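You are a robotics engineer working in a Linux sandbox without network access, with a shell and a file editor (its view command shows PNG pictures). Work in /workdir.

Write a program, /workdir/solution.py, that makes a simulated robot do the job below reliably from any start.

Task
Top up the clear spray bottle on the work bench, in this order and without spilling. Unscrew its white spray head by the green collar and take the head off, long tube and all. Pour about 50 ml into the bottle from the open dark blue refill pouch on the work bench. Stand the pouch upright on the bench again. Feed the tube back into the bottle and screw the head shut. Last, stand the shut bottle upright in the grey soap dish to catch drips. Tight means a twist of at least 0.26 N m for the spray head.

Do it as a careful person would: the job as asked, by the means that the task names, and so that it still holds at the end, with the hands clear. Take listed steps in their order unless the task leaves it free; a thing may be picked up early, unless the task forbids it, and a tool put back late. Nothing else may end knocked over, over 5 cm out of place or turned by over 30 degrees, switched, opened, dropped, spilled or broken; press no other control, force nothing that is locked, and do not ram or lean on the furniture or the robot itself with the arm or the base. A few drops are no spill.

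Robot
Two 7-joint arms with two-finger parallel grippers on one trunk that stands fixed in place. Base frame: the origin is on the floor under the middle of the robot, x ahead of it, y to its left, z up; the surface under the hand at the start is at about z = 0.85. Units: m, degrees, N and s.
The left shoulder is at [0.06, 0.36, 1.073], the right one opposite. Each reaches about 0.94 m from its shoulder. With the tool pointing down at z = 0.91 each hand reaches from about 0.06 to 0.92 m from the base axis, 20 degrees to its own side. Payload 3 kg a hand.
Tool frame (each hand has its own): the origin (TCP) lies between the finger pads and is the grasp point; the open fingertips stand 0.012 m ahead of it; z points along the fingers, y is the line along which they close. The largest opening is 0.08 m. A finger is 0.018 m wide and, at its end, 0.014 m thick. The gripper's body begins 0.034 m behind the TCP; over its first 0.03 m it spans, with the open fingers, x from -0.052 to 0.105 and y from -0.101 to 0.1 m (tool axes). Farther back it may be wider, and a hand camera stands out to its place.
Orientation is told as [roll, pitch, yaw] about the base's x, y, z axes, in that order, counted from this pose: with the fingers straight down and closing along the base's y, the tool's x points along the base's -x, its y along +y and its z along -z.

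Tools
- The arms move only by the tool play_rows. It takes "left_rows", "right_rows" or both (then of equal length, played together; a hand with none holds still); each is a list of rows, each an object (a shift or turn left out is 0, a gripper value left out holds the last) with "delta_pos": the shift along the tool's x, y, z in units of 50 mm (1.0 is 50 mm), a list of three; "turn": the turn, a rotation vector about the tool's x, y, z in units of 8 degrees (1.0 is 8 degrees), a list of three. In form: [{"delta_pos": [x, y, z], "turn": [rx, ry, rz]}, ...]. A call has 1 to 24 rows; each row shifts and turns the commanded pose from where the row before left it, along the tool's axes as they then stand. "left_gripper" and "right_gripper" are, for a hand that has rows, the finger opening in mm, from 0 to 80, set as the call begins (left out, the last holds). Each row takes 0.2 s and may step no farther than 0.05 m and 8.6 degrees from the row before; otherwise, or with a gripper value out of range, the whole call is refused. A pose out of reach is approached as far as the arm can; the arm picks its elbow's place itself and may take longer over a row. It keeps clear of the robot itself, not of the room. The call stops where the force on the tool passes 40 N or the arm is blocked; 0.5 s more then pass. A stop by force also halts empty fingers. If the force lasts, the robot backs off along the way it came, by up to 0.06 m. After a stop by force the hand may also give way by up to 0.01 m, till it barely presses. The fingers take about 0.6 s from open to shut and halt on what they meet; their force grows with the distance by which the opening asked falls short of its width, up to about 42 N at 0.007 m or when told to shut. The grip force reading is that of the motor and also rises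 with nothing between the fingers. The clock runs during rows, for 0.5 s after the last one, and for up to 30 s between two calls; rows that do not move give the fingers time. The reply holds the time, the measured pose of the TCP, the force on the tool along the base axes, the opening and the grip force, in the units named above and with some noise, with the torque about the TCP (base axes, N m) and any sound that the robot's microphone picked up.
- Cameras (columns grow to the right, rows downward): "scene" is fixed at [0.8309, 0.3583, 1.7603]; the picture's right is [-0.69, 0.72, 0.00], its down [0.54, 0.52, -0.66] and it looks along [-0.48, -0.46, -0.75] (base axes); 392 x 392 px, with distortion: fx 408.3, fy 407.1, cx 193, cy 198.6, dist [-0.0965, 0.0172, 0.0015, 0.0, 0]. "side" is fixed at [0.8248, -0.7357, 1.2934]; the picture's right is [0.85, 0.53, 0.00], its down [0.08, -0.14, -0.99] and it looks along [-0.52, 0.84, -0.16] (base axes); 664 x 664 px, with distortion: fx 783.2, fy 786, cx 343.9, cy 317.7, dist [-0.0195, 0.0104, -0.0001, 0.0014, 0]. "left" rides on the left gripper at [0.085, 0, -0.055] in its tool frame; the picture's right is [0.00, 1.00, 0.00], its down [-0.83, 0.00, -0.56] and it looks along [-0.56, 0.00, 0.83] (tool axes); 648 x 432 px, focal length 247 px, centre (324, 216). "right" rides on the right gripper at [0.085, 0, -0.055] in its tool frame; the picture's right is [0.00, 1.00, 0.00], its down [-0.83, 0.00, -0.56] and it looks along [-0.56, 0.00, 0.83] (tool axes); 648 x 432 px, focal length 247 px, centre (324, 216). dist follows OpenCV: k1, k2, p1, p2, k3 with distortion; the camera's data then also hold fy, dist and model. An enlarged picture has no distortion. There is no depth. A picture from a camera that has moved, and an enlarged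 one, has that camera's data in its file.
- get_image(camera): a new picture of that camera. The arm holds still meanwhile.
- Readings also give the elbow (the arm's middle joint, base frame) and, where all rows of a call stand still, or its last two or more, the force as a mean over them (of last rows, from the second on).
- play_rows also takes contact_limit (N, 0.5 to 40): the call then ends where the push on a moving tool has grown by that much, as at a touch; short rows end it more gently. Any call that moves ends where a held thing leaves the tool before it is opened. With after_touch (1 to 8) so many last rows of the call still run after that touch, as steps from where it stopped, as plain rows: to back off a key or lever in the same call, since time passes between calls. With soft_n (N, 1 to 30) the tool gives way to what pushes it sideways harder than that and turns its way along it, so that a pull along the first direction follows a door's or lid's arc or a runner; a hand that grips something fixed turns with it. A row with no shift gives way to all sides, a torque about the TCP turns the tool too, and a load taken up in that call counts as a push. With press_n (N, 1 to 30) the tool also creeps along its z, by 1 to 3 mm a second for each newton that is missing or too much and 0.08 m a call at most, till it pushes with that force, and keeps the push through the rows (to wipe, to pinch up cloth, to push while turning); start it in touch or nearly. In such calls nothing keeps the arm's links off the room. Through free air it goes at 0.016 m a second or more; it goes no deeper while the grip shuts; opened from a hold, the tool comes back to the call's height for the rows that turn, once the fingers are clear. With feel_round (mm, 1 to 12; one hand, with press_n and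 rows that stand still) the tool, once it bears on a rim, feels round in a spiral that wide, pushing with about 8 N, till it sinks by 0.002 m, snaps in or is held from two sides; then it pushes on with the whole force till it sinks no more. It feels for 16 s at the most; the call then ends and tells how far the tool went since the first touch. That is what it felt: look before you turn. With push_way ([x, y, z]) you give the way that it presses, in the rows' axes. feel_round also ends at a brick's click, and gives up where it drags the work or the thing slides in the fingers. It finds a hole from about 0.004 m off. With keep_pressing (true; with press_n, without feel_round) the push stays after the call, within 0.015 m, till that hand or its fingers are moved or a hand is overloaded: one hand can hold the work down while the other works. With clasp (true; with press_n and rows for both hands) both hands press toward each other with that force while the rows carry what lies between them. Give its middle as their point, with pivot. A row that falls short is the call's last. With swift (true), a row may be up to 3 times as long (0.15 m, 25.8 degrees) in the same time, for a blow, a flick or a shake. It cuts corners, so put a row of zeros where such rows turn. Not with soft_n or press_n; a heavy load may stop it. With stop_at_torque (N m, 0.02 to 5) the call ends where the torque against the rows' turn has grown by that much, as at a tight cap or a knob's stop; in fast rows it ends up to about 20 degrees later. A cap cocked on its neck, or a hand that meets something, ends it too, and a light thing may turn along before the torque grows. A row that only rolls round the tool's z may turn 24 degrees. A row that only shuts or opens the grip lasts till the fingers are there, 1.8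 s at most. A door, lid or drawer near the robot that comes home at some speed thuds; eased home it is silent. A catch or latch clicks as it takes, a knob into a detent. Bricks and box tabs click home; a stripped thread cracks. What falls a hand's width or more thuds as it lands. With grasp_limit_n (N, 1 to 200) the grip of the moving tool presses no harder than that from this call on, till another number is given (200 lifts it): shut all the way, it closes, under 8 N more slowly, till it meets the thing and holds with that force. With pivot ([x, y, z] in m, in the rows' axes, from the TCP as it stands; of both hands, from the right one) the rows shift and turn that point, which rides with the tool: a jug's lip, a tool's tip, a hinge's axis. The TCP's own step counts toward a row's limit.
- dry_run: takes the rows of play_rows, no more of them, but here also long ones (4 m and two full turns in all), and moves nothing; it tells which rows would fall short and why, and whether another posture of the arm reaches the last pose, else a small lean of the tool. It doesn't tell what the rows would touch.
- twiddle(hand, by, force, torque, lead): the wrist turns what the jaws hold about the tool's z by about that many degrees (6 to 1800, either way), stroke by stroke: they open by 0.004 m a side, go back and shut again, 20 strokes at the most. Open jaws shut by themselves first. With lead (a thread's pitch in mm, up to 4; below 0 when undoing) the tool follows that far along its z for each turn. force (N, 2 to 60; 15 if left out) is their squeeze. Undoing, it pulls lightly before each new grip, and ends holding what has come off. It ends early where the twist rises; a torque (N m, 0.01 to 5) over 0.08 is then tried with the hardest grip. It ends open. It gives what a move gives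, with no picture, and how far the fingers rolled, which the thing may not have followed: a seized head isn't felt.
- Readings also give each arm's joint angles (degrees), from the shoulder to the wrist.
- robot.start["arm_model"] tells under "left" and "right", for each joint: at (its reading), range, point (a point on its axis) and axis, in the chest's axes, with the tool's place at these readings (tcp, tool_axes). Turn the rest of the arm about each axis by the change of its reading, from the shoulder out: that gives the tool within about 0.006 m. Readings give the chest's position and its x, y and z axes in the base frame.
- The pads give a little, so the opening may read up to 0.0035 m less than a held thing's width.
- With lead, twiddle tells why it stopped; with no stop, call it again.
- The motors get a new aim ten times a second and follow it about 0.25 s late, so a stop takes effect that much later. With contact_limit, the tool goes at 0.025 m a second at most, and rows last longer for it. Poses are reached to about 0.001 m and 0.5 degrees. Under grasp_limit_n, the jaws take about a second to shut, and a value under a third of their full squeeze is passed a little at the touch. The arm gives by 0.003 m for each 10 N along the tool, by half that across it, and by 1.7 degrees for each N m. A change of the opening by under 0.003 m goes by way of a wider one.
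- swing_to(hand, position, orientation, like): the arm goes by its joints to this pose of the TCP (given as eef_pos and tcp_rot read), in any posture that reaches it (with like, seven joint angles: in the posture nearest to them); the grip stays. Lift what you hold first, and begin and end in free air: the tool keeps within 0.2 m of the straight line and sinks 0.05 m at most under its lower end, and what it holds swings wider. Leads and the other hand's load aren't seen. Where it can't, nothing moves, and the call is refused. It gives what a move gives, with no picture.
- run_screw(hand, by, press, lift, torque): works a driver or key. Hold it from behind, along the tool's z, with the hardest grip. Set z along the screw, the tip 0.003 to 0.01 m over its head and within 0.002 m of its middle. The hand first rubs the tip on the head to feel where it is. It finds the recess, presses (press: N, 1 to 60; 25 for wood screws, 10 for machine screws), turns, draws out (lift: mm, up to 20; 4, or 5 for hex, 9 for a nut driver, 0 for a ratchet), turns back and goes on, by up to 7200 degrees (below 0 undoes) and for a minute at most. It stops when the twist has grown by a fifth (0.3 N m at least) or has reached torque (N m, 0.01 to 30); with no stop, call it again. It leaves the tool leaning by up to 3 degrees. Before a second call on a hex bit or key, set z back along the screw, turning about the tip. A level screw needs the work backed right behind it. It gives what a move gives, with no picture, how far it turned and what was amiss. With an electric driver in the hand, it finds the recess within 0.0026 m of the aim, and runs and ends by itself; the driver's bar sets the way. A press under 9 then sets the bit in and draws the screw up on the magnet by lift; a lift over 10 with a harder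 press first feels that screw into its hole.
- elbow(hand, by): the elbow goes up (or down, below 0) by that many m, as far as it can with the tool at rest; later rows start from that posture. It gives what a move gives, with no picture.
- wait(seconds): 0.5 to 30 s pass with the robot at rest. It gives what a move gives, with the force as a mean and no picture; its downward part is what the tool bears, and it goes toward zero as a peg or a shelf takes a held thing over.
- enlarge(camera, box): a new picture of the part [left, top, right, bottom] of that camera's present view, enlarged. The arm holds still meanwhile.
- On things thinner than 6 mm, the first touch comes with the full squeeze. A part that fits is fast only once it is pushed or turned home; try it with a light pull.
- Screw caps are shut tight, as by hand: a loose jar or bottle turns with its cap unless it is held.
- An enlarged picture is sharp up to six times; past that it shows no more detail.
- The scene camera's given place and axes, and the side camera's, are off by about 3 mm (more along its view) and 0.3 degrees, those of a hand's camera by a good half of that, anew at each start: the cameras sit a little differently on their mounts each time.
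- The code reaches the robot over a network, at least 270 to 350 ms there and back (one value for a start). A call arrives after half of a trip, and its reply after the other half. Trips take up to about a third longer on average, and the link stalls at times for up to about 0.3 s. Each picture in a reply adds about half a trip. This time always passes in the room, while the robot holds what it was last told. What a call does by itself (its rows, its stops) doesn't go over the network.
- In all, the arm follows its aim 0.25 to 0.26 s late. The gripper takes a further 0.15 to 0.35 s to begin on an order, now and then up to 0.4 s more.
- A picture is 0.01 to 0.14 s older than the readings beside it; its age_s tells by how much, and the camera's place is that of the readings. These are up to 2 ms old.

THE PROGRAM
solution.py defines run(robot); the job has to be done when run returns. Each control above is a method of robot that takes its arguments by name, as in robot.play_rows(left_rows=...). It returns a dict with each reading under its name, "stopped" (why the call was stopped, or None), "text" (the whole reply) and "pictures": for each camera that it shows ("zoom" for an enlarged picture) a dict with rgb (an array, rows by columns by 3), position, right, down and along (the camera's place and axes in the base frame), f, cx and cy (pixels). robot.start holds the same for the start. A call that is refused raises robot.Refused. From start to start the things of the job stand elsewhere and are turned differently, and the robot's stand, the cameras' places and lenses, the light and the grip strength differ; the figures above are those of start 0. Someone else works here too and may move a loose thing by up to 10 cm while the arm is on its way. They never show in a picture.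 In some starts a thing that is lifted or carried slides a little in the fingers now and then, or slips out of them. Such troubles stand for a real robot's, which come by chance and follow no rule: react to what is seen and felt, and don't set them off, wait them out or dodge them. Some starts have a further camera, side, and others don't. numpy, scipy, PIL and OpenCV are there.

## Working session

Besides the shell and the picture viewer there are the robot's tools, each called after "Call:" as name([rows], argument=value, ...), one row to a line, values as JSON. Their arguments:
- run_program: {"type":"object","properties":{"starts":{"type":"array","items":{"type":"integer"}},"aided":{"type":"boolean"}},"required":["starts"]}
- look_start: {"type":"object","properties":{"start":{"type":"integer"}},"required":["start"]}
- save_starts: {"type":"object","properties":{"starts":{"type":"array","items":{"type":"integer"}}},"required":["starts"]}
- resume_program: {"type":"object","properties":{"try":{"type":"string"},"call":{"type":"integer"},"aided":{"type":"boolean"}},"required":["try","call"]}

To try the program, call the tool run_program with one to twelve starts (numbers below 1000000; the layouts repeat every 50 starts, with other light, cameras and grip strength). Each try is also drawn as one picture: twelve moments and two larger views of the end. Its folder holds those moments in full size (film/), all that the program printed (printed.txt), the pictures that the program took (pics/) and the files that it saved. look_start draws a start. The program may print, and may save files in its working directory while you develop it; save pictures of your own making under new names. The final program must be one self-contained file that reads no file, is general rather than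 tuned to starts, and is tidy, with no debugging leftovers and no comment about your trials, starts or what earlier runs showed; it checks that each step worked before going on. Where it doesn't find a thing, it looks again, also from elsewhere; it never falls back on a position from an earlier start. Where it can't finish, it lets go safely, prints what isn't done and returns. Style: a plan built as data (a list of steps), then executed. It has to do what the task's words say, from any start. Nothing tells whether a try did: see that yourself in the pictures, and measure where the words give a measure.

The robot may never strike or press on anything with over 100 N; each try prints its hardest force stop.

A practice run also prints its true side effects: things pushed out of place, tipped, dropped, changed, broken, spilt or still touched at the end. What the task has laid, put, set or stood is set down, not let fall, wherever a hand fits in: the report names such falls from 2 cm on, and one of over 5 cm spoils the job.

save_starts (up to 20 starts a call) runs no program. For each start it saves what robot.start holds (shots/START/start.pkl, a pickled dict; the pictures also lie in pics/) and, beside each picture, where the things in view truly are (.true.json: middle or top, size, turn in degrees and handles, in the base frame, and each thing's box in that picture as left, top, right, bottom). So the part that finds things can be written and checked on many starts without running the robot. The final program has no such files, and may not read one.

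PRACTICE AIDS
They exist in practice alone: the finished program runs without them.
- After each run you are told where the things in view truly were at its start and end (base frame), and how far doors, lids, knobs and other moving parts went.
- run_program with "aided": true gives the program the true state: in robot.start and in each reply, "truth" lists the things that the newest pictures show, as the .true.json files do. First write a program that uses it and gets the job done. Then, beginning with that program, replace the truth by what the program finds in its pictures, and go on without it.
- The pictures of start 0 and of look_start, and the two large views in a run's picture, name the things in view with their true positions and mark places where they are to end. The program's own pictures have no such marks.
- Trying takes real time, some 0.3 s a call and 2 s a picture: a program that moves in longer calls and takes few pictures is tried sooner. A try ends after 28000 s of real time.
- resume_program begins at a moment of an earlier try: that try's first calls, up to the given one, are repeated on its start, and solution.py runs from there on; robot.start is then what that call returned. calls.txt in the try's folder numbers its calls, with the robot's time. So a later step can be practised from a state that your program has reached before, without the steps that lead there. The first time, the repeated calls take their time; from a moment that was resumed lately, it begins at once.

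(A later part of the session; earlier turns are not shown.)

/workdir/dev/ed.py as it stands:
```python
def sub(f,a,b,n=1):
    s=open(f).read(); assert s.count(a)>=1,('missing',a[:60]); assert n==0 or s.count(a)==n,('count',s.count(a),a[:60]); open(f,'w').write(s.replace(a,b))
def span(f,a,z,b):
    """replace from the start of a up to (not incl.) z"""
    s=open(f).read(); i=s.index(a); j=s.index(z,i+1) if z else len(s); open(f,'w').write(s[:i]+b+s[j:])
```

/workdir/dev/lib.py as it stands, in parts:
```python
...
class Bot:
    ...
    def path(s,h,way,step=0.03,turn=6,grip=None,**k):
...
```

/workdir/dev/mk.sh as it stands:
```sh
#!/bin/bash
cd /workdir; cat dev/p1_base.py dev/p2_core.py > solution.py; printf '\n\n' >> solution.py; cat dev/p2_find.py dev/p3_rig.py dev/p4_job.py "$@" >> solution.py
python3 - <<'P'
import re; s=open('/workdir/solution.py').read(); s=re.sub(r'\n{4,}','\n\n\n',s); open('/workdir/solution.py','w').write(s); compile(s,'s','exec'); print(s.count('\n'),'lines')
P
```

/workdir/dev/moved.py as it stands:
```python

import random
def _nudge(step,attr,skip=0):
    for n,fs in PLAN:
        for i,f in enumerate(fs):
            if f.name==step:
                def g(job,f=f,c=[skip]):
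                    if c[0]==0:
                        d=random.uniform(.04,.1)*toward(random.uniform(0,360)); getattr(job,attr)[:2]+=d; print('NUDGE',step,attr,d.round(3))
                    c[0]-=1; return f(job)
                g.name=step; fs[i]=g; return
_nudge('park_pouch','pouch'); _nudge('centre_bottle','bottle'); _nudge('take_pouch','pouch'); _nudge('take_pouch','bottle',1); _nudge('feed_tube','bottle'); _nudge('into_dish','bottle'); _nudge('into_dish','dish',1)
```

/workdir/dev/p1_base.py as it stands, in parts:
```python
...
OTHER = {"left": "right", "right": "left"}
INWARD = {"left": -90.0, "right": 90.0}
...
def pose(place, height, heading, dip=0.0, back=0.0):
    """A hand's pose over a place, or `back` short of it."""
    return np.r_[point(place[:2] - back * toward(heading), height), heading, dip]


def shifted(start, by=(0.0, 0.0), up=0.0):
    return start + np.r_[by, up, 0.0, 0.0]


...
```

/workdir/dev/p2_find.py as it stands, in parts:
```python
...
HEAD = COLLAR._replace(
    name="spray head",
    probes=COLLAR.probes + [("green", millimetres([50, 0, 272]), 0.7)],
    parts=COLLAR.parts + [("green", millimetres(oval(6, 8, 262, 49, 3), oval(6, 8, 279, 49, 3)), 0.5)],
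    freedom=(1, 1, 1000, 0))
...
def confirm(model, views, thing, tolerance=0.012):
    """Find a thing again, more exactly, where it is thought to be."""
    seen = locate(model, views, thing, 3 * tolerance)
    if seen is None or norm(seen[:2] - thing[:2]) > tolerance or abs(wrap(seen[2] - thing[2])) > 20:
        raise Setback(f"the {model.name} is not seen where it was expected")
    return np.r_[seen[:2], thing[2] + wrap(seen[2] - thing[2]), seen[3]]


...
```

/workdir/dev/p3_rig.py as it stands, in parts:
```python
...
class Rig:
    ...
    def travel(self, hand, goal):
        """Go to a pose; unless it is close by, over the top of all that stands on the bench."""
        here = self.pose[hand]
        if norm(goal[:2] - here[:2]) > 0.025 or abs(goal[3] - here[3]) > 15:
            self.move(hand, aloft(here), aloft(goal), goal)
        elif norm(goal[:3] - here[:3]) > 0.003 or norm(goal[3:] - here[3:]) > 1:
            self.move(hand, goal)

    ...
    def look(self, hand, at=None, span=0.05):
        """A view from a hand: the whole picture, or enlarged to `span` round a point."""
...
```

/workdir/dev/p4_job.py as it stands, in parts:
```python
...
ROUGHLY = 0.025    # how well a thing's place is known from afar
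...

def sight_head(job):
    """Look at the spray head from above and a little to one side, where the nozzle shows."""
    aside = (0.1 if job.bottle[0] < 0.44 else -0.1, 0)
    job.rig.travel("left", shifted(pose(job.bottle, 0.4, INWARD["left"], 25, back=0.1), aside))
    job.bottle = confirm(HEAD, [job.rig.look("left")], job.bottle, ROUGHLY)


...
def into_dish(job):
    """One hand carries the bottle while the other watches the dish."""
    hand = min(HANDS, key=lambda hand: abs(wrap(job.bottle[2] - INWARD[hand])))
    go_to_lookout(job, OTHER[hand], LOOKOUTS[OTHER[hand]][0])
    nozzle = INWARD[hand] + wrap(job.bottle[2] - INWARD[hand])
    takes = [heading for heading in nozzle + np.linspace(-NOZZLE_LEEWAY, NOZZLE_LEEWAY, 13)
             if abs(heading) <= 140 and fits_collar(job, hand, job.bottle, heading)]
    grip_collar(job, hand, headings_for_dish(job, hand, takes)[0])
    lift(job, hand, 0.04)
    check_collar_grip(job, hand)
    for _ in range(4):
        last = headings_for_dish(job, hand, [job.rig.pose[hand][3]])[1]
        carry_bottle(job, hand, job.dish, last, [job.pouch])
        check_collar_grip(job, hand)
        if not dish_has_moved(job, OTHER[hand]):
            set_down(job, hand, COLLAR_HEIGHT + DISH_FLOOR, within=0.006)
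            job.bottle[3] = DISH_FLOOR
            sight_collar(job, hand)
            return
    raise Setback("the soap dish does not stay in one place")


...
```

```bash
cd /workdir; cat dev/p1_base.py dev/p2_core.py dev/p2_find.py
```

```text
"""Top up a spray bottle from a refill pouch with a two-armed robot.

Units are metres, degrees and newtons, and heights count from the bench top.
A hand's pose is [x, y, z, heading, dip]: the fingers point along the heading,
tipped down by the dip, and close along a level line. The job is the list PLAN
at the end of this file.
"""
from itertools import product
from typing import NamedTuple

import cv2
import numpy as np
from numpy.linalg import norm
from scipy import ndimage, optimize
from scipy.spatial.transform import Rotation

BENCH = 0.85
UP = np.array([0.0, 0.0, 1.0])

# The spray bottle and its head.
COLLAR_HEIGHT = 0.229
MOUTH_HEIGHT = 0.238
TUBE_LENGTH = 0.217        # from the collar's middle
TUBE_BEND = 0.008          # of the tip, toward the nozzle
TUBE_CLEAR = MOUTH_HEIGHT + TUBE_LENGTH + 0.04
THREAD_PITCH = 0.0032
THREAD_LENGTH = 0.004      # how far the head rises until it is loose

# The pouch: distances from its middle toward its mouth, and heights.
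POUCH_LIP = np.array([0.063, 0.0, 0.2345])
POUR_PINCH = (-0.043, 0.232)
LIFT_PINCH = 0.235

DISH_FLOOR = 0.009
ELBOW_HEIGHT = 0.52

# Paces, as shares of the longest row that the robot takes.
FREE, CARRY, CLOSE, CREEP = 0.9, 0.45, 0.22, 0.04

HANDS = ("left", "right")
OTHER = {"left": "right", "right": "left"}
INWARD = {"left": -90.0, "right": 90.0}
SHOULDER = {"left": (0.06, 0.36), "right": (0.06, -0.36)}


class Setback(Exception):
    """A step did not work."""


# ---------------------------------------------------------------- geometry

def toward(heading):
    """The level unit vector (x, y) of a heading."""
    return np.array([np.cos(np.radians(heading)), np.sin(np.radians(heading))])


def heading_of(vector):
    return np.degrees(np.arctan2(vector[1], vector[0]))


def wrap(angle, period=360.0):
    return (angle + period / 2) % period - period / 2


def point(place, height):
    return np.array([place[0], place[1], BENCH + height])


def tool_axes(heading, dip):
    along = np.r_[toward(heading) * np.cos(np.radians(dip)), -np.sin(np.radians(dip))]
    across = np.r_[toward(heading - 90), 0.0]
    return np.column_stack([np.cross(across, along), across, along])


def pose(place, height, heading, dip=0.0, back=0.0):
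    """A hand's pose over a place, or `back` short of it."""
    return np.r_[point(place[:2] - back * toward(heading), height), heading, dip]


def shifted(start, by=(0.0, 0.0), up=0.0):
    return start + np.r_[by, up, 0.0, 0.0]


def at_height(start, height):
    return shifted(start, up=BENCH + height - start[2])


def aloft(start):
    """A pose raised, if need be, until the whole hand is above the spray head."""
    return at_height(start, max(start[2] - BENCH, 0.31 + 0.09 * abs(np.cos(np.radians(start[4])))))


def arc(start, centre, angle, rise=0.0):
    """The poses of a hand that swings round an upright axis."""
    reach = start[:2] - centre[:2]
    return [np.r_[centre[:2] + norm(reach) * toward(heading_of(reach) + share * angle),
                  start[2] + share * rise, start[3] + share * angle, start[4]]
            for share in np.linspace(0, 1, 17)[1:]]


# ---------------------------------------------------------------- pictures

def ramp(value, low, high):
    return np.clip((value - low) / (high - low), 0, 1)


class View:
    """One picture with its camera, and maps of what its pixels look like."""

    def __init__(self, picture, balance, offset):
        self.axes = np.array([picture["right"], picture["down"], picture["along"]])
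        self.position = picture["position"] + offset @ self.axes
        self.focal = picture["f"]
        self.centre = np.array([picture["cx"], picture["cy"]]) - 0.5
        self.rgb = cv2.GaussianBlur(np.float32(picture["rgb"] * balance), (0, 0), 0.6)
        self.maps = {}

    def feature(self, name):
        hue, saturation, value = cv2.split(cv2.cvtColor(self.rgb + 0.03, cv2.COLOR_RGB2HSV))
        if name == "light":
            return np.log(self.rgb[..., 0] + 0.1)
        if name == "dark":
            return ramp(value, 0.75, 0.35)
        if name == "green":
            return ramp(abs(hue - 160), 28, 16) * ramp(saturation, 0.15, 0.6)
        if name == "blue":
            return ramp(abs(hue - 204), 20, 12) * ramp(saturation, 0.1, 0.35)
        if name == "line":
            light = self.blurred("light", 0)
            width = 2 * round(self.focal / 100) + 3
            return ramp(cv2.morphologyEx(light, cv2.MORPH_TOPHAT, np.ones((width, width))), 0.05, 0.6)
        if name == "bare":
            levels = cv2.GaussianBlur(np.log(self.rgb + 0.1), (0, 0), 0.8)
            edges = np.hypot(*np.gradient(levels, axis=(0, 1))).max(axis=2) > 0.03
            busy = cv2.morphologyEx(np.uint8(edges | (saturation > 0.3)), cv2.MORPH_CLOSE, np.ones((11, 11)))
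            patches = ndimage.label(busy == 0)[0]
            return np.float32((busy == 0) & (np.bincount(patches.ravel())[patches] > 5000))
        # Clear plastic and the grey dish are a shade bluer than the bench and the walls.
        tint = cv2.GaussianBlur(self.rgb[..., 2] - self.rgb[..., 0], (0, 0), 0.8)
        if name == "clear":
            return ramp(tint - np.median(tint), -0.03, 0.17)
        ground = cv2.medianBlur(np.uint8(255 * ramp(tint, -0.2, 0.2)), 121) / 255 * 0.4 - 0.2
        return np.float32(ramp((tint - ground) / value, 0.015, 0.075) * ramp(saturation, 0.3, 0.2))

    def blurred(self, name, blur):
        if (name, blur) not in self.maps:
            self.maps[name, blur] = (cv2.GaussianBlur(self.blurred(name, 0), (0, 0), blur)
                                     if blur else self.feature(name))
        return self.maps[name, blur]

    def project(self, points):
        local = (points - self.position) @ self.axes.T
        return self.centre + self.focal * local[..., :2] / np.maximum(local[..., 2:], 0.01)

    def pixels(self, length, at):
        """Roughly how many pixels a length covers at a point, and at least one."""
        count = length * self.focal / max((at - self.position) @ self.axes[2], 0.05)
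        return 2 ** (round(2 * np.log2(np.clip(count, 1, 45))) / 2)

    def read(self, name, pixels, blur=0, outside=0.0):
        return ndimage.map_coordinates(self.blurred(name, blur), [pixels[..., 1], pixels[..., 0]],
                                       order=1, cval=outside)

    def sample(self, name, points, slack):
        """The mean of a feature over a set of points, or over each of many sets."""
        blur = self.pixels(slack, points.reshape(-1, 3).mean(axis=0))
        return self.read(name, self.project(points), blur).mean(axis=-1)

    def contrast(self, name, shape, slack):
        """How much more of a feature lies inside a convex shape's outline than outside, all round."""
        reach = self.pixels(slack, shape[0])
        corners = cv2.convexHull(np.float32(self.project(shape)))[:, 0]
        sides = np.roll(corners, -1, axis=0) - corners
        lengths = norm(sides, axis=1) + 1e-6
        ends = np.cumsum(lengths)
        along = (np.arange(120) + 0.5) / 120 * ends[-1]
        side = np.searchsorted(ends, along)
        ahead = (sides / lengths[:, None])[side]
        spots = corners[side] + ahead * (along - (ends - lengths)[side])[:, None]
        out = reach * ahead[:, ::-1] * [1, -1]
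        inner, outer = self.read(name, np.stack([spots - out, spots + out]), 0.6 * reach, np.nan)
        return np.nan_to_num(inner - outer).mean()


def refine(score, seeds, freedom, slacks):
    """Climb from each seed to the best score(values, slack), with less and less slack; give the best values."""
    def climb(values):
        for slack in slacks:
            steps = slack * np.diag(freedom)[np.flatnonzero(freedom)]
            simplex = np.vstack([np.zeros(len(steps)), np.eye(len(steps))])
            best = optimize.minimize(
                lambda change: -score(values + change @ steps, slack), simplex[0], method="Nelder-Mead",
                options={"initial_simplex": simplex, "xatol": 0.06, "fatol": 1, "maxfev": 250})
            values = values + best.x @ steps
        return values

    return max(map(climb, seeds), key=lambda values: score(values, slacks[-1]))


# The corners of a wide open finger's dark pad, in the tool's axes.
PAD = np.array([[5, 51.4, 12.4], [5, 40.8, 12.4], [-7, 40.2, 12], [-13, 42, -2.9],
                [-13, 50.3, -3.5], [5, 51.4, -2.5]]) / 1000


class Camera:
    """A hand's camera: its colour cast and its true seat, both taken from its first picture."""

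    def __init__(self, picture, tool, axes):
        self.balance = 1 / np.median(picture["rgb"].reshape(-1, 3), axis=0)
        in_tool = {key: axes.T @ picture[key] for key in ("right", "down", "along")}
        in_tool["position"] = axes.T @ (picture["position"] - tool)
        self.mount = View({**picture, **in_tool}, self.balance, np.zeros(3))

        def score(offset, slack):
            return sum(self.mount.contrast("dark", pad - offset @ self.mount.axes, slack)
                       for pad in (PAD, PAD * [1, -1, 1]))

        self.offset = refine(score, [np.zeros(3)], (1, 1, 1), (0.0015, 0.0005))

    def view(self, picture):
        return View(picture, self.balance, self.offset)

    def box(self, at, span):
        """The part of the picture that shows `span` to all sides of a point in the tool's axes."""
        size = np.array(self.mount.rgb.shape[1::-1])
        depth = max((at - self.mount.position) @ self.mount.axes[2], 0.05)
        half = size / 2 * np.clip(2 * span * self.mount.focal / depth / size[1], 1 / 6, 0.9)
        middle = np.clip(self.mount.project(at), half, size - half)
        return [int(edge) for edge in np.r_[middle - half, middle + half]]


# ---------------------------------------------------------------- finding things

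def millimetres(*points):
    return np.vstack(points) / 1000


def oval(long, wide, height, middle=0, squareness=2):
    """Points round a level oval with these half axes."""
    angles = np.radians(np.arange(0, 360, 12))
    circle = np.column_stack([np.cos(angles), np.sin(angles)])
    outline = circle / norm(circle, squareness, axis=1, keepdims=True) * [long, wide]
    return np.column_stack([outline + [middle, 0], np.full(len(angles), height)])


def placed(points, thing):
    """A thing's own points in the base frame. A thing is (x, y, heading, lift off the bench)."""
    cos, sin = toward(thing[2])
    return points @ np.array([[cos, sin, 0], [-sin, cos, 0], [0, 0, 1]]) + point(thing, thing[3])


class Model(NamedTuple):
    """How a thing looks. Probes, parts and marks are lists of (feature, points, weight)."""
    name: str
    probes: list    # spots that show a feature (or lack it), for the rough search
    parts: list     # convex shapes whose outlines stand out, for the fit
    freedom: tuple  # how far the fit steps in x, y, heading and lift for each metre of slack
    slacks: tuple
    least: float    # the lowest score that counts as seen
    marks: list = []  # like the probes, but fine enough for the fit

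    def match(self, view, thing, slack):
        outlines = [weight * view.contrast(feature, placed(points, thing), slack)
                    for feature, points, weight in self.parts]
        marks = [weight * view.sample(feature, placed(points, thing), 0.6 * slack)
                 for feature, points, weight in self.marks]
        return sum(outlines + marks)


COLLAR = Model(
    "collar",
    probes=[("green", millimetres(oval(12, 12, 224)[::6]), 1)],
    parts=[("green", millimetres(oval(16.3, 16.3, 217), oval(16.5, 16.5, 239.5)), 1)],
    freedom=(1, 1, 0, 0), slacks=(0.005, 0.002, 0.0007), least=0.22)

HELD_COLLAR = COLLAR._replace(freedom=(1, 1, 0, 1), slacks=(0.002, 0.0007), least=0.28)

HEAD = COLLAR._replace(
    name="spray head",
    probes=COLLAR.probes + [("green", millimetres([50, 0, 272]), 0.7)],
    parts=COLLAR.parts + [("green", millimetres(oval(6, 8, 262, 49, 3), oval(6, 8, 279, 49, 3)), 0.5)],
    freedom=(1, 1, 1000, 0))

LOOSE_HEAD = HEAD._replace(freedom=(1, 1, 1000, 1))

POUCH_RIM = millimetres(oval(14.4, 7.8, 234.5, 47.6), np.linspace([31, 0, 236], [19, 0, 248], 8))
POUCH = Model(
    "pouch",
    probes=[("blue", millimetres([[u, 0, h] for u in (-45, 0, 45) for h in (135, 205)]), 1),
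            ("blue", millimetres([[u, 0, 190] for u in (-85, 85)], [[u, 0, 280] for u in (-30, 30)]), -0.6),
            ("line", POUCH_RIM[::5], 1)],
    parts=[("blue", millimetres([-61, 0, 250], [22, 0, 250], oval(14, 7, 234, 47.6),
                                oval(59, 11, 150), oval(58, 13, 70), oval(52, 17, 0)), 1)],
    marks=[("line", POUCH_RIM, 0.6), ("line", millimetres(oval(8, 3, 234.5, 47.6)), -0.4)],
    freedom=(1, 1, 800, 0), slacks=(0.008, 0.003, 0.001), least=0.32)

DISH_SHAPE = millimetres(oval(62, 45, 24, 0, 4.5), oval(52, 35, 0, 0, 4.5))
DISH = Model(
    "soap dish",
    probes=[("slate", millimetres(oval(48, 31, 18, 0, 4)[::3], [0, 0, 10]), 1),
            ("slate", millimetres(oval(78, 60, 18, 0, 4)[::3]), -0.7)],
    parts=[("slate", DISH_SHAPE, 1), ("light", DISH_SHAPE, -0.4)],
    freedom=(1, 1, 1000, 0), slacks=(0.008, 0.004), least=0.25)

BOTTLE = Model(
    "bottle",
    probes=[("clear", millimetres([[0, 0, h] for h in (60, 100, 140, 180, 220)]), 1),
            ("blue", millimetres(oval(20, 8, 12)[::5]), 1),
            ("dark", millimetres([[0, 0, h] for h in (10, 60, 100, 140, 180, 220)]), -2)],
    parts=[("clear", millimetres(oval(38, 21, 0), oval(47, 26, 60), oval(45, 25, 115), oval(28, 21, 160)), 1),
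           ("blue", millimetres(oval(34, 18, 3, 0, 2.5), oval(40, 22, 24, 0, 2.5)), 0.4)],
    marks=[("dark", millimetres([[0, 0, h] for h in (60, 100, 140, 180)]), -0.3)],
    freedom=(1, 1, 1000, 0), slacks=(0.008, 0.003), least=0.12)

NECK = Model(
    "bottle's neck",
    probes=[("clear", millimetres([[0, 0, h] for h in (190, 205, 220, 232)]), 1),
            ("clear", millimetres(oval(26, 26, 244)[::3]), -1)],
    parts=[("clear", millimetres(oval(13.3, 13.3, 238), oval(14.3, 14.3, 229), oval(14.3, 14.3, 222)), 1),
           ("clear", millimetres(oval(16.3, 16.3, 212), oval(20, 20, 200), oval(21.3, 21.3, 180)), 0.5)],
    freedom=(1, 1, 0, 0), slacks=(0.002, 0.0007), least=0.1)

TUBE_TIP = Model(
    "tube's tip",
    probes=[("clear", millimetres([[0, 0, h] for h in (3, 8, 13, 18)]), 1),
            ("clear", millimetres(oval(9, 9, 10)[::3], [[0, 0, -8]] * 3), -1)],
    parts=[("clear", millimetres(oval(2, 2, 0), oval(2, 2, 20, -1.5)), 1)],
    freedom=(1, 1, 0, 0), slacks=(0.003, 0.001), least=0.33)


def likely_places(model, views, near, within):
    """Scan the bench, or the part of it round `near`, for a few distinct likely places of a thing."""
    low, high = ((0.2, -0.6), (1.05, 0.6)) if near is None else (near[:2] - within, near[:2] + within)
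    step, lift = within / 15, 0.0 if near is None else near[3]
    cells = np.mgrid[low[0]:high[0]:step, low[1]:high[1]:step, 0:1].reshape(3, -1).T[:, None]
    headings = range(0, 360, 20) if model.freedom[2] else [near[2]]
    lifts = lift + np.linspace(-0.024, 0.024, 7) if model.freedom[3] else [lift]
    places, scores = [], []
    for stance in product(headings, lifts):
        places.append(np.column_stack([cells[:, 0, :2], np.tile(stance, (len(cells), 1))]))
        scores.append(sum(weight * view.sample(feature, cells + placed(points, (0, 0, *stance)), step / 2)
                          for feature, points, weight in model.probes for view in views))
    places, scores = np.vstack(places), np.concatenate(scores)
    for _ in range(6):
        best = places[scores.argmax()]
        yield best
        alike = (norm(places[:, :2] - best[:2], axis=1) < 2.5 * step) & (abs(wrap(places[:, 2] - best[2])) < 100)
        scores[alike] = -np.inf


def locate(model, views, near=None, within=0.15):
    """Find a thing in the views as (x, y, heading, lift), or give None."""
    def score(thing, slack):
        doubt = 0 if near is None else 0.05 * abs(wrap(thing[2] - near[2])) / 180
        return np.mean([model.match(view, thing, slack) for view in views]) - doubt

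    known = [] if near is None else [near]
    thing = refine(score, [*likely_places(model, views, near, within), *known], model.freedom, model.slacks)
    thing = refine(score, [thing, *known], model.freedom, model.slacks[-1:])
    best_half = np.sort([model.match(view, thing, model.slacks[-1]) for view in views])[len(views) // 2:]
    for view in views:
        view.maps.clear()
    return thing if best_half.mean() >= model.least else None


def confirm(model, views, thing, tolerance=0.012):
    """Find a thing again, more exactly, where it is thought to be."""
    seen = locate(model, views, thing, 3 * tolerance)
    if seen is None or norm(seen[:2] - thing[:2]) > tolerance or abs(wrap(seen[2] - thing[2])) > 20:
        raise Setback(f"the {model.name} is not seen where it was expected")
    return np.r_[seen[:2], thing[2] + wrap(seen[2] - thing[2]), seen[3]]


def in_pinch(points, seat):
    """The pouch's own points in the pouring hand's axes. Its seat is (sag, shift across, shift along)."""
    upright = points[..., ::-1] * [1, -1, 1] + [-POUR_PINCH[1], seat[1], seat[2] - POUR_PINCH[0]]
    return Rotation.from_euler("y", seat[0], degrees=True).apply(upright)


def find_seat(view, tool, axes, near):
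    """How the pouch sits in the pouring hand, by the pale rim and dark inside of its mouth."""
    inside = millimetres(oval(13.8, 7, 234.5, 47.6, 1.7))
    rim = millimetres(oval(14.7, 7.9, 234.5, 47.6, 1.7))

    def score(seat, slack):
        return (view.sample("line", tool + in_pinch(rim, seat) @ axes.T, 0.6 * slack)
                - view.contrast("light", tool + in_pinch(inside, seat) @ axes.T, slack) - 15 * abs(seat[2]))

    seat = refine(score, [near + (sag, 0, 0) for sag in (-10, -5, -2, 0, 2, 5)], (600, 1, 1), (0.002, 0.0006))
    if score(seat, 0.0006) < 0.35 or any(abs(seat) > (5, 0.006, 0.009)):
        raise Setback("the pouch has slid in the fingers")
    return seat


def shows_nozzle(view, hand):
    """Whether the nozzle shows beyond the spray head as high as it does in a grip by the collar."""
    lift = hand[2] - BENCH - COLLAR_HEIGHT
    edge = millimetres([[55, across, 274] for across in (-4, 0, 4)])
    stances = product(hand[3] + np.arange(-66, 67, 3), lift + np.linspace(-0.005, 0.005, 11))
    edges = np.array([placed(edge, (*hand[:2], *stance)) for stance in stances])
    return view.sample("green", edges, 0).max() > 0.12


def liquid_level(view, bottle):
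    """The height at which the liquid's blue ends on the bottle's far wall."""
    far = np.sign((bottle[:2] - view.position[:2]) @ toward(bottle[2]))
    heights = np.arange(0, 90, 0.1)
    lines = np.array([[(36 * far, across, height) for height in heights] for across in range(-10, 11, 2)]) / 1000
    blue = view.read("blue", view.project(placed(lines, bottle)), 1)
    plateau = np.median(blue[:, :80])
    if plateau < 0.25:
        raise Setback("the liquid in the bottle is not to be seen")
    return np.median(heights[np.cumsum(blue - plateau / 2, axis=1).argmax(axis=1)]) / 1000


# ---------------------------------------------------------------- room on the bench

def gap(places, thing):
    """How far places are from the side of the bottle, the pouch or the dish."""
    offsets = places - thing[:2]
    along = np.clip(offsets @ toward(thing[2]), -0.03, 0.03)
    return norm(offsets - along[..., None] * toward(thing[2]), axis=-1) - 0.035


def grid(xs, ys, step=0.01):
    return np.moveaxis(np.mgrid[xs[0]:xs[1]:step, ys[0]:ys[1]:step], 0, -1)


def lack(value, need):
    return np.maximum(0, need - value)


class Room:
    """Where the bench is free of all but the things of the job."""
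    CELL = 0.004

    def __init__(self, views, bottle, pouch, dish):
        self.cells = grid((0.16, 1.05), (-0.8, 0.9), self.CELL)
        xs, ys = self.cells[:, 0, 0], self.cells[0, :, 1]
        bare, busy = self.seen_from(views, 0.0)
        nearest = min(bottle[0], pouch[0], dish[0])
        edges = self.lines(bare, busy, abs(self.cells[..., 1]) < 0.4, axis=2)
        self.front = max(xs[edges & (xs < nearest)], default=nearest - 0.03)
        edges = self.lines(bare, busy, abs(self.cells[..., 0] - self.front - 0.18) < 0.15, axis=1)
        self.wall = min(ys[edges & (ys > 0.45)], default=ys[-1])
        free = bare.any(axis=0) & self.seen_from(views, 0.09)[0].any(axis=0)
        for thing, hidden in ((bottle, 0.08), (pouch, 0.07), (dish, 0.025)):
            free |= gap(self.cells, thing) < hidden
        free = ~ndimage.binary_opening(~free, iterations=2)
        free &= (self.cells[..., 0] > self.front) & (self.cells[..., 1] < self.wall)
        self.distances = self.CELL * (ndimage.distance_transform_edt(free) - ndimage.distance_transform_edt(~free))

    def seen_from(self, views, height):
        """For each view, the cells behind which it sees bare bench, and those that show something else."""
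        points = np.dstack([self.cells, np.full(self.cells.shape[:2], BENCH + height)])
        values = np.array([view.read("bare", view.project(points), outside=np.nan) for view in views])
        return values > 0.9, values <= 0.9

    @staticmethod
    def lines(bare, busy, band, axis):
        """Which rows or columns of cells show an edge along most of a band."""
        return (busy & band).sum(axis=(0, axis)) > 1.5 * (bare & band).sum(axis=(0, axis))

    def clearance(self, places, things=()):
        index = np.moveaxis((places - self.cells[0, 0]) / self.CELL, -1, 0)
        clutter = ndimage.map_coordinates(self.distances, index, order=1)
        return np.min([clutter] + [gap(places, thing) for thing in things], axis=0)

    def effort(self, start, end, things, tall=None):
        """The cost of carrying a load straight; the hand on top of it needs more room from a `tall` thing."""
        places = np.linspace(*np.broadcast_arrays(start, end), 16)
        crowding = lack(self.clearance(places, things), 0.075) ** 2
        if tall is not None:
            crowding += lack(gap(places, tall), 0.13) ** 2
        return norm(end - start, axis=-1) * (1 + 20000 * crowding.mean(axis=0))

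    def route(self, start, end, things, tall=None):
        """The places to carry a load through."""
        vias = grid((0.26, 0.86), (-0.6, 0.45), 0.02).reshape(-1, 2)
        cost = sum(self.effort(place[:2], vias, things, tall) for place in (start, end))
        return [vias[cost.argmin()], end[:2]]

    def is_tight(self, route):
        return self.clearance(np.linspace(route[:-1], route[1:], 40)).min() < 0.055

    def work_spot(self, dish):
        """Where both arms can swing round the bottle."""
        spots = grid((0.42, 0.66), (-0.04, 0.18)).reshape(-1, 2)
        crowding = (lack(self.clearance(spots, [dish]), 0.075) + lack(spots[:, 0] - self.front, 0.09)
                    + lack(self.clearance(spots - (0, 0.25)), 0.08) + lack(self.wall - spots[:, 1], 0.57))
        return spots[(abs(spots - (0.45, 0.05)) @ (1, 0.5) + 10 * crowding).argmin()]

    def pouch_spot(self, work_spot, dish):
        """Where the pouch is out of the right arm's way, and ready to pour from."""
        wish = work_spot - (0.05, 0.47)
        spots = wish + grid((-0.06, 0.1), (-0.06, 0.001)).reshape(-1, 2)
        return spots[(norm(spots - wish, axis=1) + 10 * lack(self.clearance(spots, [dish]), 0.08)).argmin()]

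    def spot_aside(self, bottle, pouch, dish):
        """The handiest spot for the bottle that leaves room for a hand over the pouch."""
        spots = grid((0.36, 0.68), (-0.06, 0.28)).reshape(-1, 2)
        crowding = (lack(self.clearance(spots, [dish]), 0.07) + lack(norm(spots - pouch[:2], axis=1), 0.2)
                    + lack(self.wall - spots[:, 1], 0.45) + lack(spots[:, 1] - pouch[1], 0.1))
        return spots[(self.effort(bottle[:2], spots, [pouch, dish]) + 100 * crowding).argmin()]
```

```bash
cd /workdir; cp dev/p4_job.py dev/p4_033.py; python3 - <<'P'
import sys; sys.path.insert(0,'dev')
from ed import *
f='dev/p4_job.py'
sub(f,'''def sight_head(job):''','''def sight_head(job, hand):''')
sub(f,'''    job.rig.travel("left", shifted(pose(job.bottle, 0.4, INWARD["left"], 25, back=0.1), aside))
    job.bottle = confirm(HEAD, [job.rig.look("left")], job.bottle, ROUGHLY)''','''    job.rig.travel(hand, shifted(pose(job.bottle, 0.4, INWARD[hand], 25, back=0.1), aside))
    job.bottle = confirm(HEAD, [job.rig.look(hand)], job.bottle, ROUGHLY)''')
sub(f,'''    sight_head(job)\n''','''    sight_head(job, "left")\n''',2)
sub(f,'''LOOKOUTS[OTHER[hand]][0])
    nozzle =''','''LOOKOUTS[OTHER[hand]][0])
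    sight_head(job, hand)
    nozzle =''')
P
grep -n "sight_head" dev/p4_job.py dev/shim.py; cat dev/shim.py; dev/mk.sh dev/shim.py dev/moved.py
```

```text
dev/p4_job.py:182:def sight_head(job, hand):
dev/p4_job.py:228:        sight_head(job, "left")
dev/p4_job.py:266:    sight_head(job, "left")
dev/p4_job.py:659:    sight_head(job, hand)


# ======================= development shim =======================
import pickle
LOG=[]; TR={}; EV=open('events.txt','w'); PIC=[0]
import builtins
def ev(*a): builtins.print(*a,file=EV,flush=True)
def print(*a,**k): builtins.print(SPY.n,*a,**k); ev('>>',*a)
class Spy:
    def __init__(s,r): s.r=r; s.start=r.start; s.Refused=r.Refused; s.n=0; s.note(r.start)
    def note(s,x):
        t=x.get('truth')
        if t:
            for o in (t['things'] if isinstance(t,dict) else t): TR[o['name']]=o
    def __getattr__(s,name):
        def f(**k):
            x=getattr(s.r,name)(**k); s.n+=1; s.note(x)
            if name=='dry_run': ev(s.n,'dry',x['text'][:100].replace('\n',' '))
            elif name=='wait': ev(s.n,'wait',*[f"{h[0].upper()} F{x[h+'_mean force']} T{x[h+'_torque']}" for h in HANDS])
            elif name in('play_rows','elbow'):
                hs=[h for h in HANDS if h+'_rows' in k or k.get('hand')==h]
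                ev(s.n,x['time'],{a:b for a,b in k.items() if 'rows' not in a},*[f"{h[0].upper()} {x[h+'_eef_pos']} F{x[h+'_wrist_force']} T{x[h+'_torque']} w{x[h+'_width']} g{x[h+'_grip_force']} q{np.round(x[h+'_joint angles']).astype(int).tolist()}" for h in hs],'STOP '+x['stopped'] if x['stopped'] else '',
                   {a:b for a,b in x.items() if not a.startswith(('left','right','chest','text','truth','pictures','time','stopped')) and b is not None} or '',
                   '|',*[f"{n[-5:]}{TR[n]['centre']} y{TR[n].get('yaw')} t{TR[n].get('tilt')}" for n in ('spray bottle','spray head','open refill pouch','soap dish') if n in TR and 'centre' in TR[n]])
            return x
        return f
def log(name,vs,a):
    LOG.append(dict(name=name,pics=[v.n for v in vs],args=pickle.loads(pickle.dumps(a)),truth=dict(TR),cams=[(v.bal,v.off) for v in vs])); pickle.dump(LOG,open('log.pkl','wb'))
_view=Camera.view
def view(s,p):
    v=_view(s,p); v.n=PIC[0]; PIC[0]+=1; v.bal=s.balance; v.off=s.offset; return v
Camera.view=view
KIND=[(HEAD,'head','spray head'),(LOOSE_HEAD,'loose','spray head'),(COLLAR,'collar','spray head'),(HELD_COLLAR,'held','spray head'),(POUCH,'pouch','open refill pouch'),(DISH,'dish','soap dish'),(BOTTLE,'bottle','spray bottle'),(NECK,'neck','spray bottle'),(TUBE_TIP,'tip','spray bottle')]
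LAST=[0,0]; _refine=refine
def refine(score,seeds,freedom,slacks):
    r=_refine(score,seeds,freedom,slacks); LAST[:]=r,score(r,slacks[-1]); return r
_locate=locate
def locate(model,views,near=None,*a):
    kind,N=[k[1:] for k in KIND if k[0] is model][0]; log(kind,views,(near,)+a)
    r=_locate(model,views,near,*a); t,s=LAST; e=''
    if N in TR and 'centre' in TR[N]: e='err',np.round((t[:2]-TR[N]['centre'][:2])*1000,1).tolist(),round(float(wrap(t[2]-TR[N].get('yaw',0))))
    ev('SEE',kind,[v.n for v in views],np.round(t,4).tolist(),round(float(s),2),'NONE' if r is None else '',*e); return r
_fs=find_seat
def find_seat(v,*a):
    log('lip',[v],a)
    try: return _fs(v,*a)
    finally: ev('SEE seat',v.n,np.round(LAST[0]*[1,1000,1000],1).tolist(),round(float(LAST[1]),2))
_sn=shows_nozzle
def shows_nozzle(v,h):
    log('nozzle',[v],(h,)); r=_sn(v,h); ev('SEE nozzle',v.n,r); return r
_ll=liquid_level
def liquid_level(v,b): log('level',[v],(b,)); r=_ll(v,b); ev('SEE level',v.n,round(r*ML_PER_METRE,1)); return r
_pouring=pouring
def _wrapstep(f):
    def g(job):
        ev('==',f.__name__,SPY.n)
        pickle.dump({k:(v.__dict__ if k=='room' and v else v) for k,v in job.__dict__.items() if k not in('rig','holds','views')}|dict(holds={h:v and v.opening for h,v in job.holds.items()},pose=job.rig.pose,axes=job.rig.axes,cams={h:(c.balance,c.offset) for h,c in job.rig.camera.items()}),open(f'job_{SPY.n}.pkl','wb'))
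        return f(job)
    g.name=f.__name__; return g
WEIGH=0
PLAN[:]=[(n,[_wrapstep(f) for f in fs]) for n,fs in PLAN]
_run=run
def run(robot):
    global SPY
    SPY=Spy(robot); _run(SPY)
1468 lines
```

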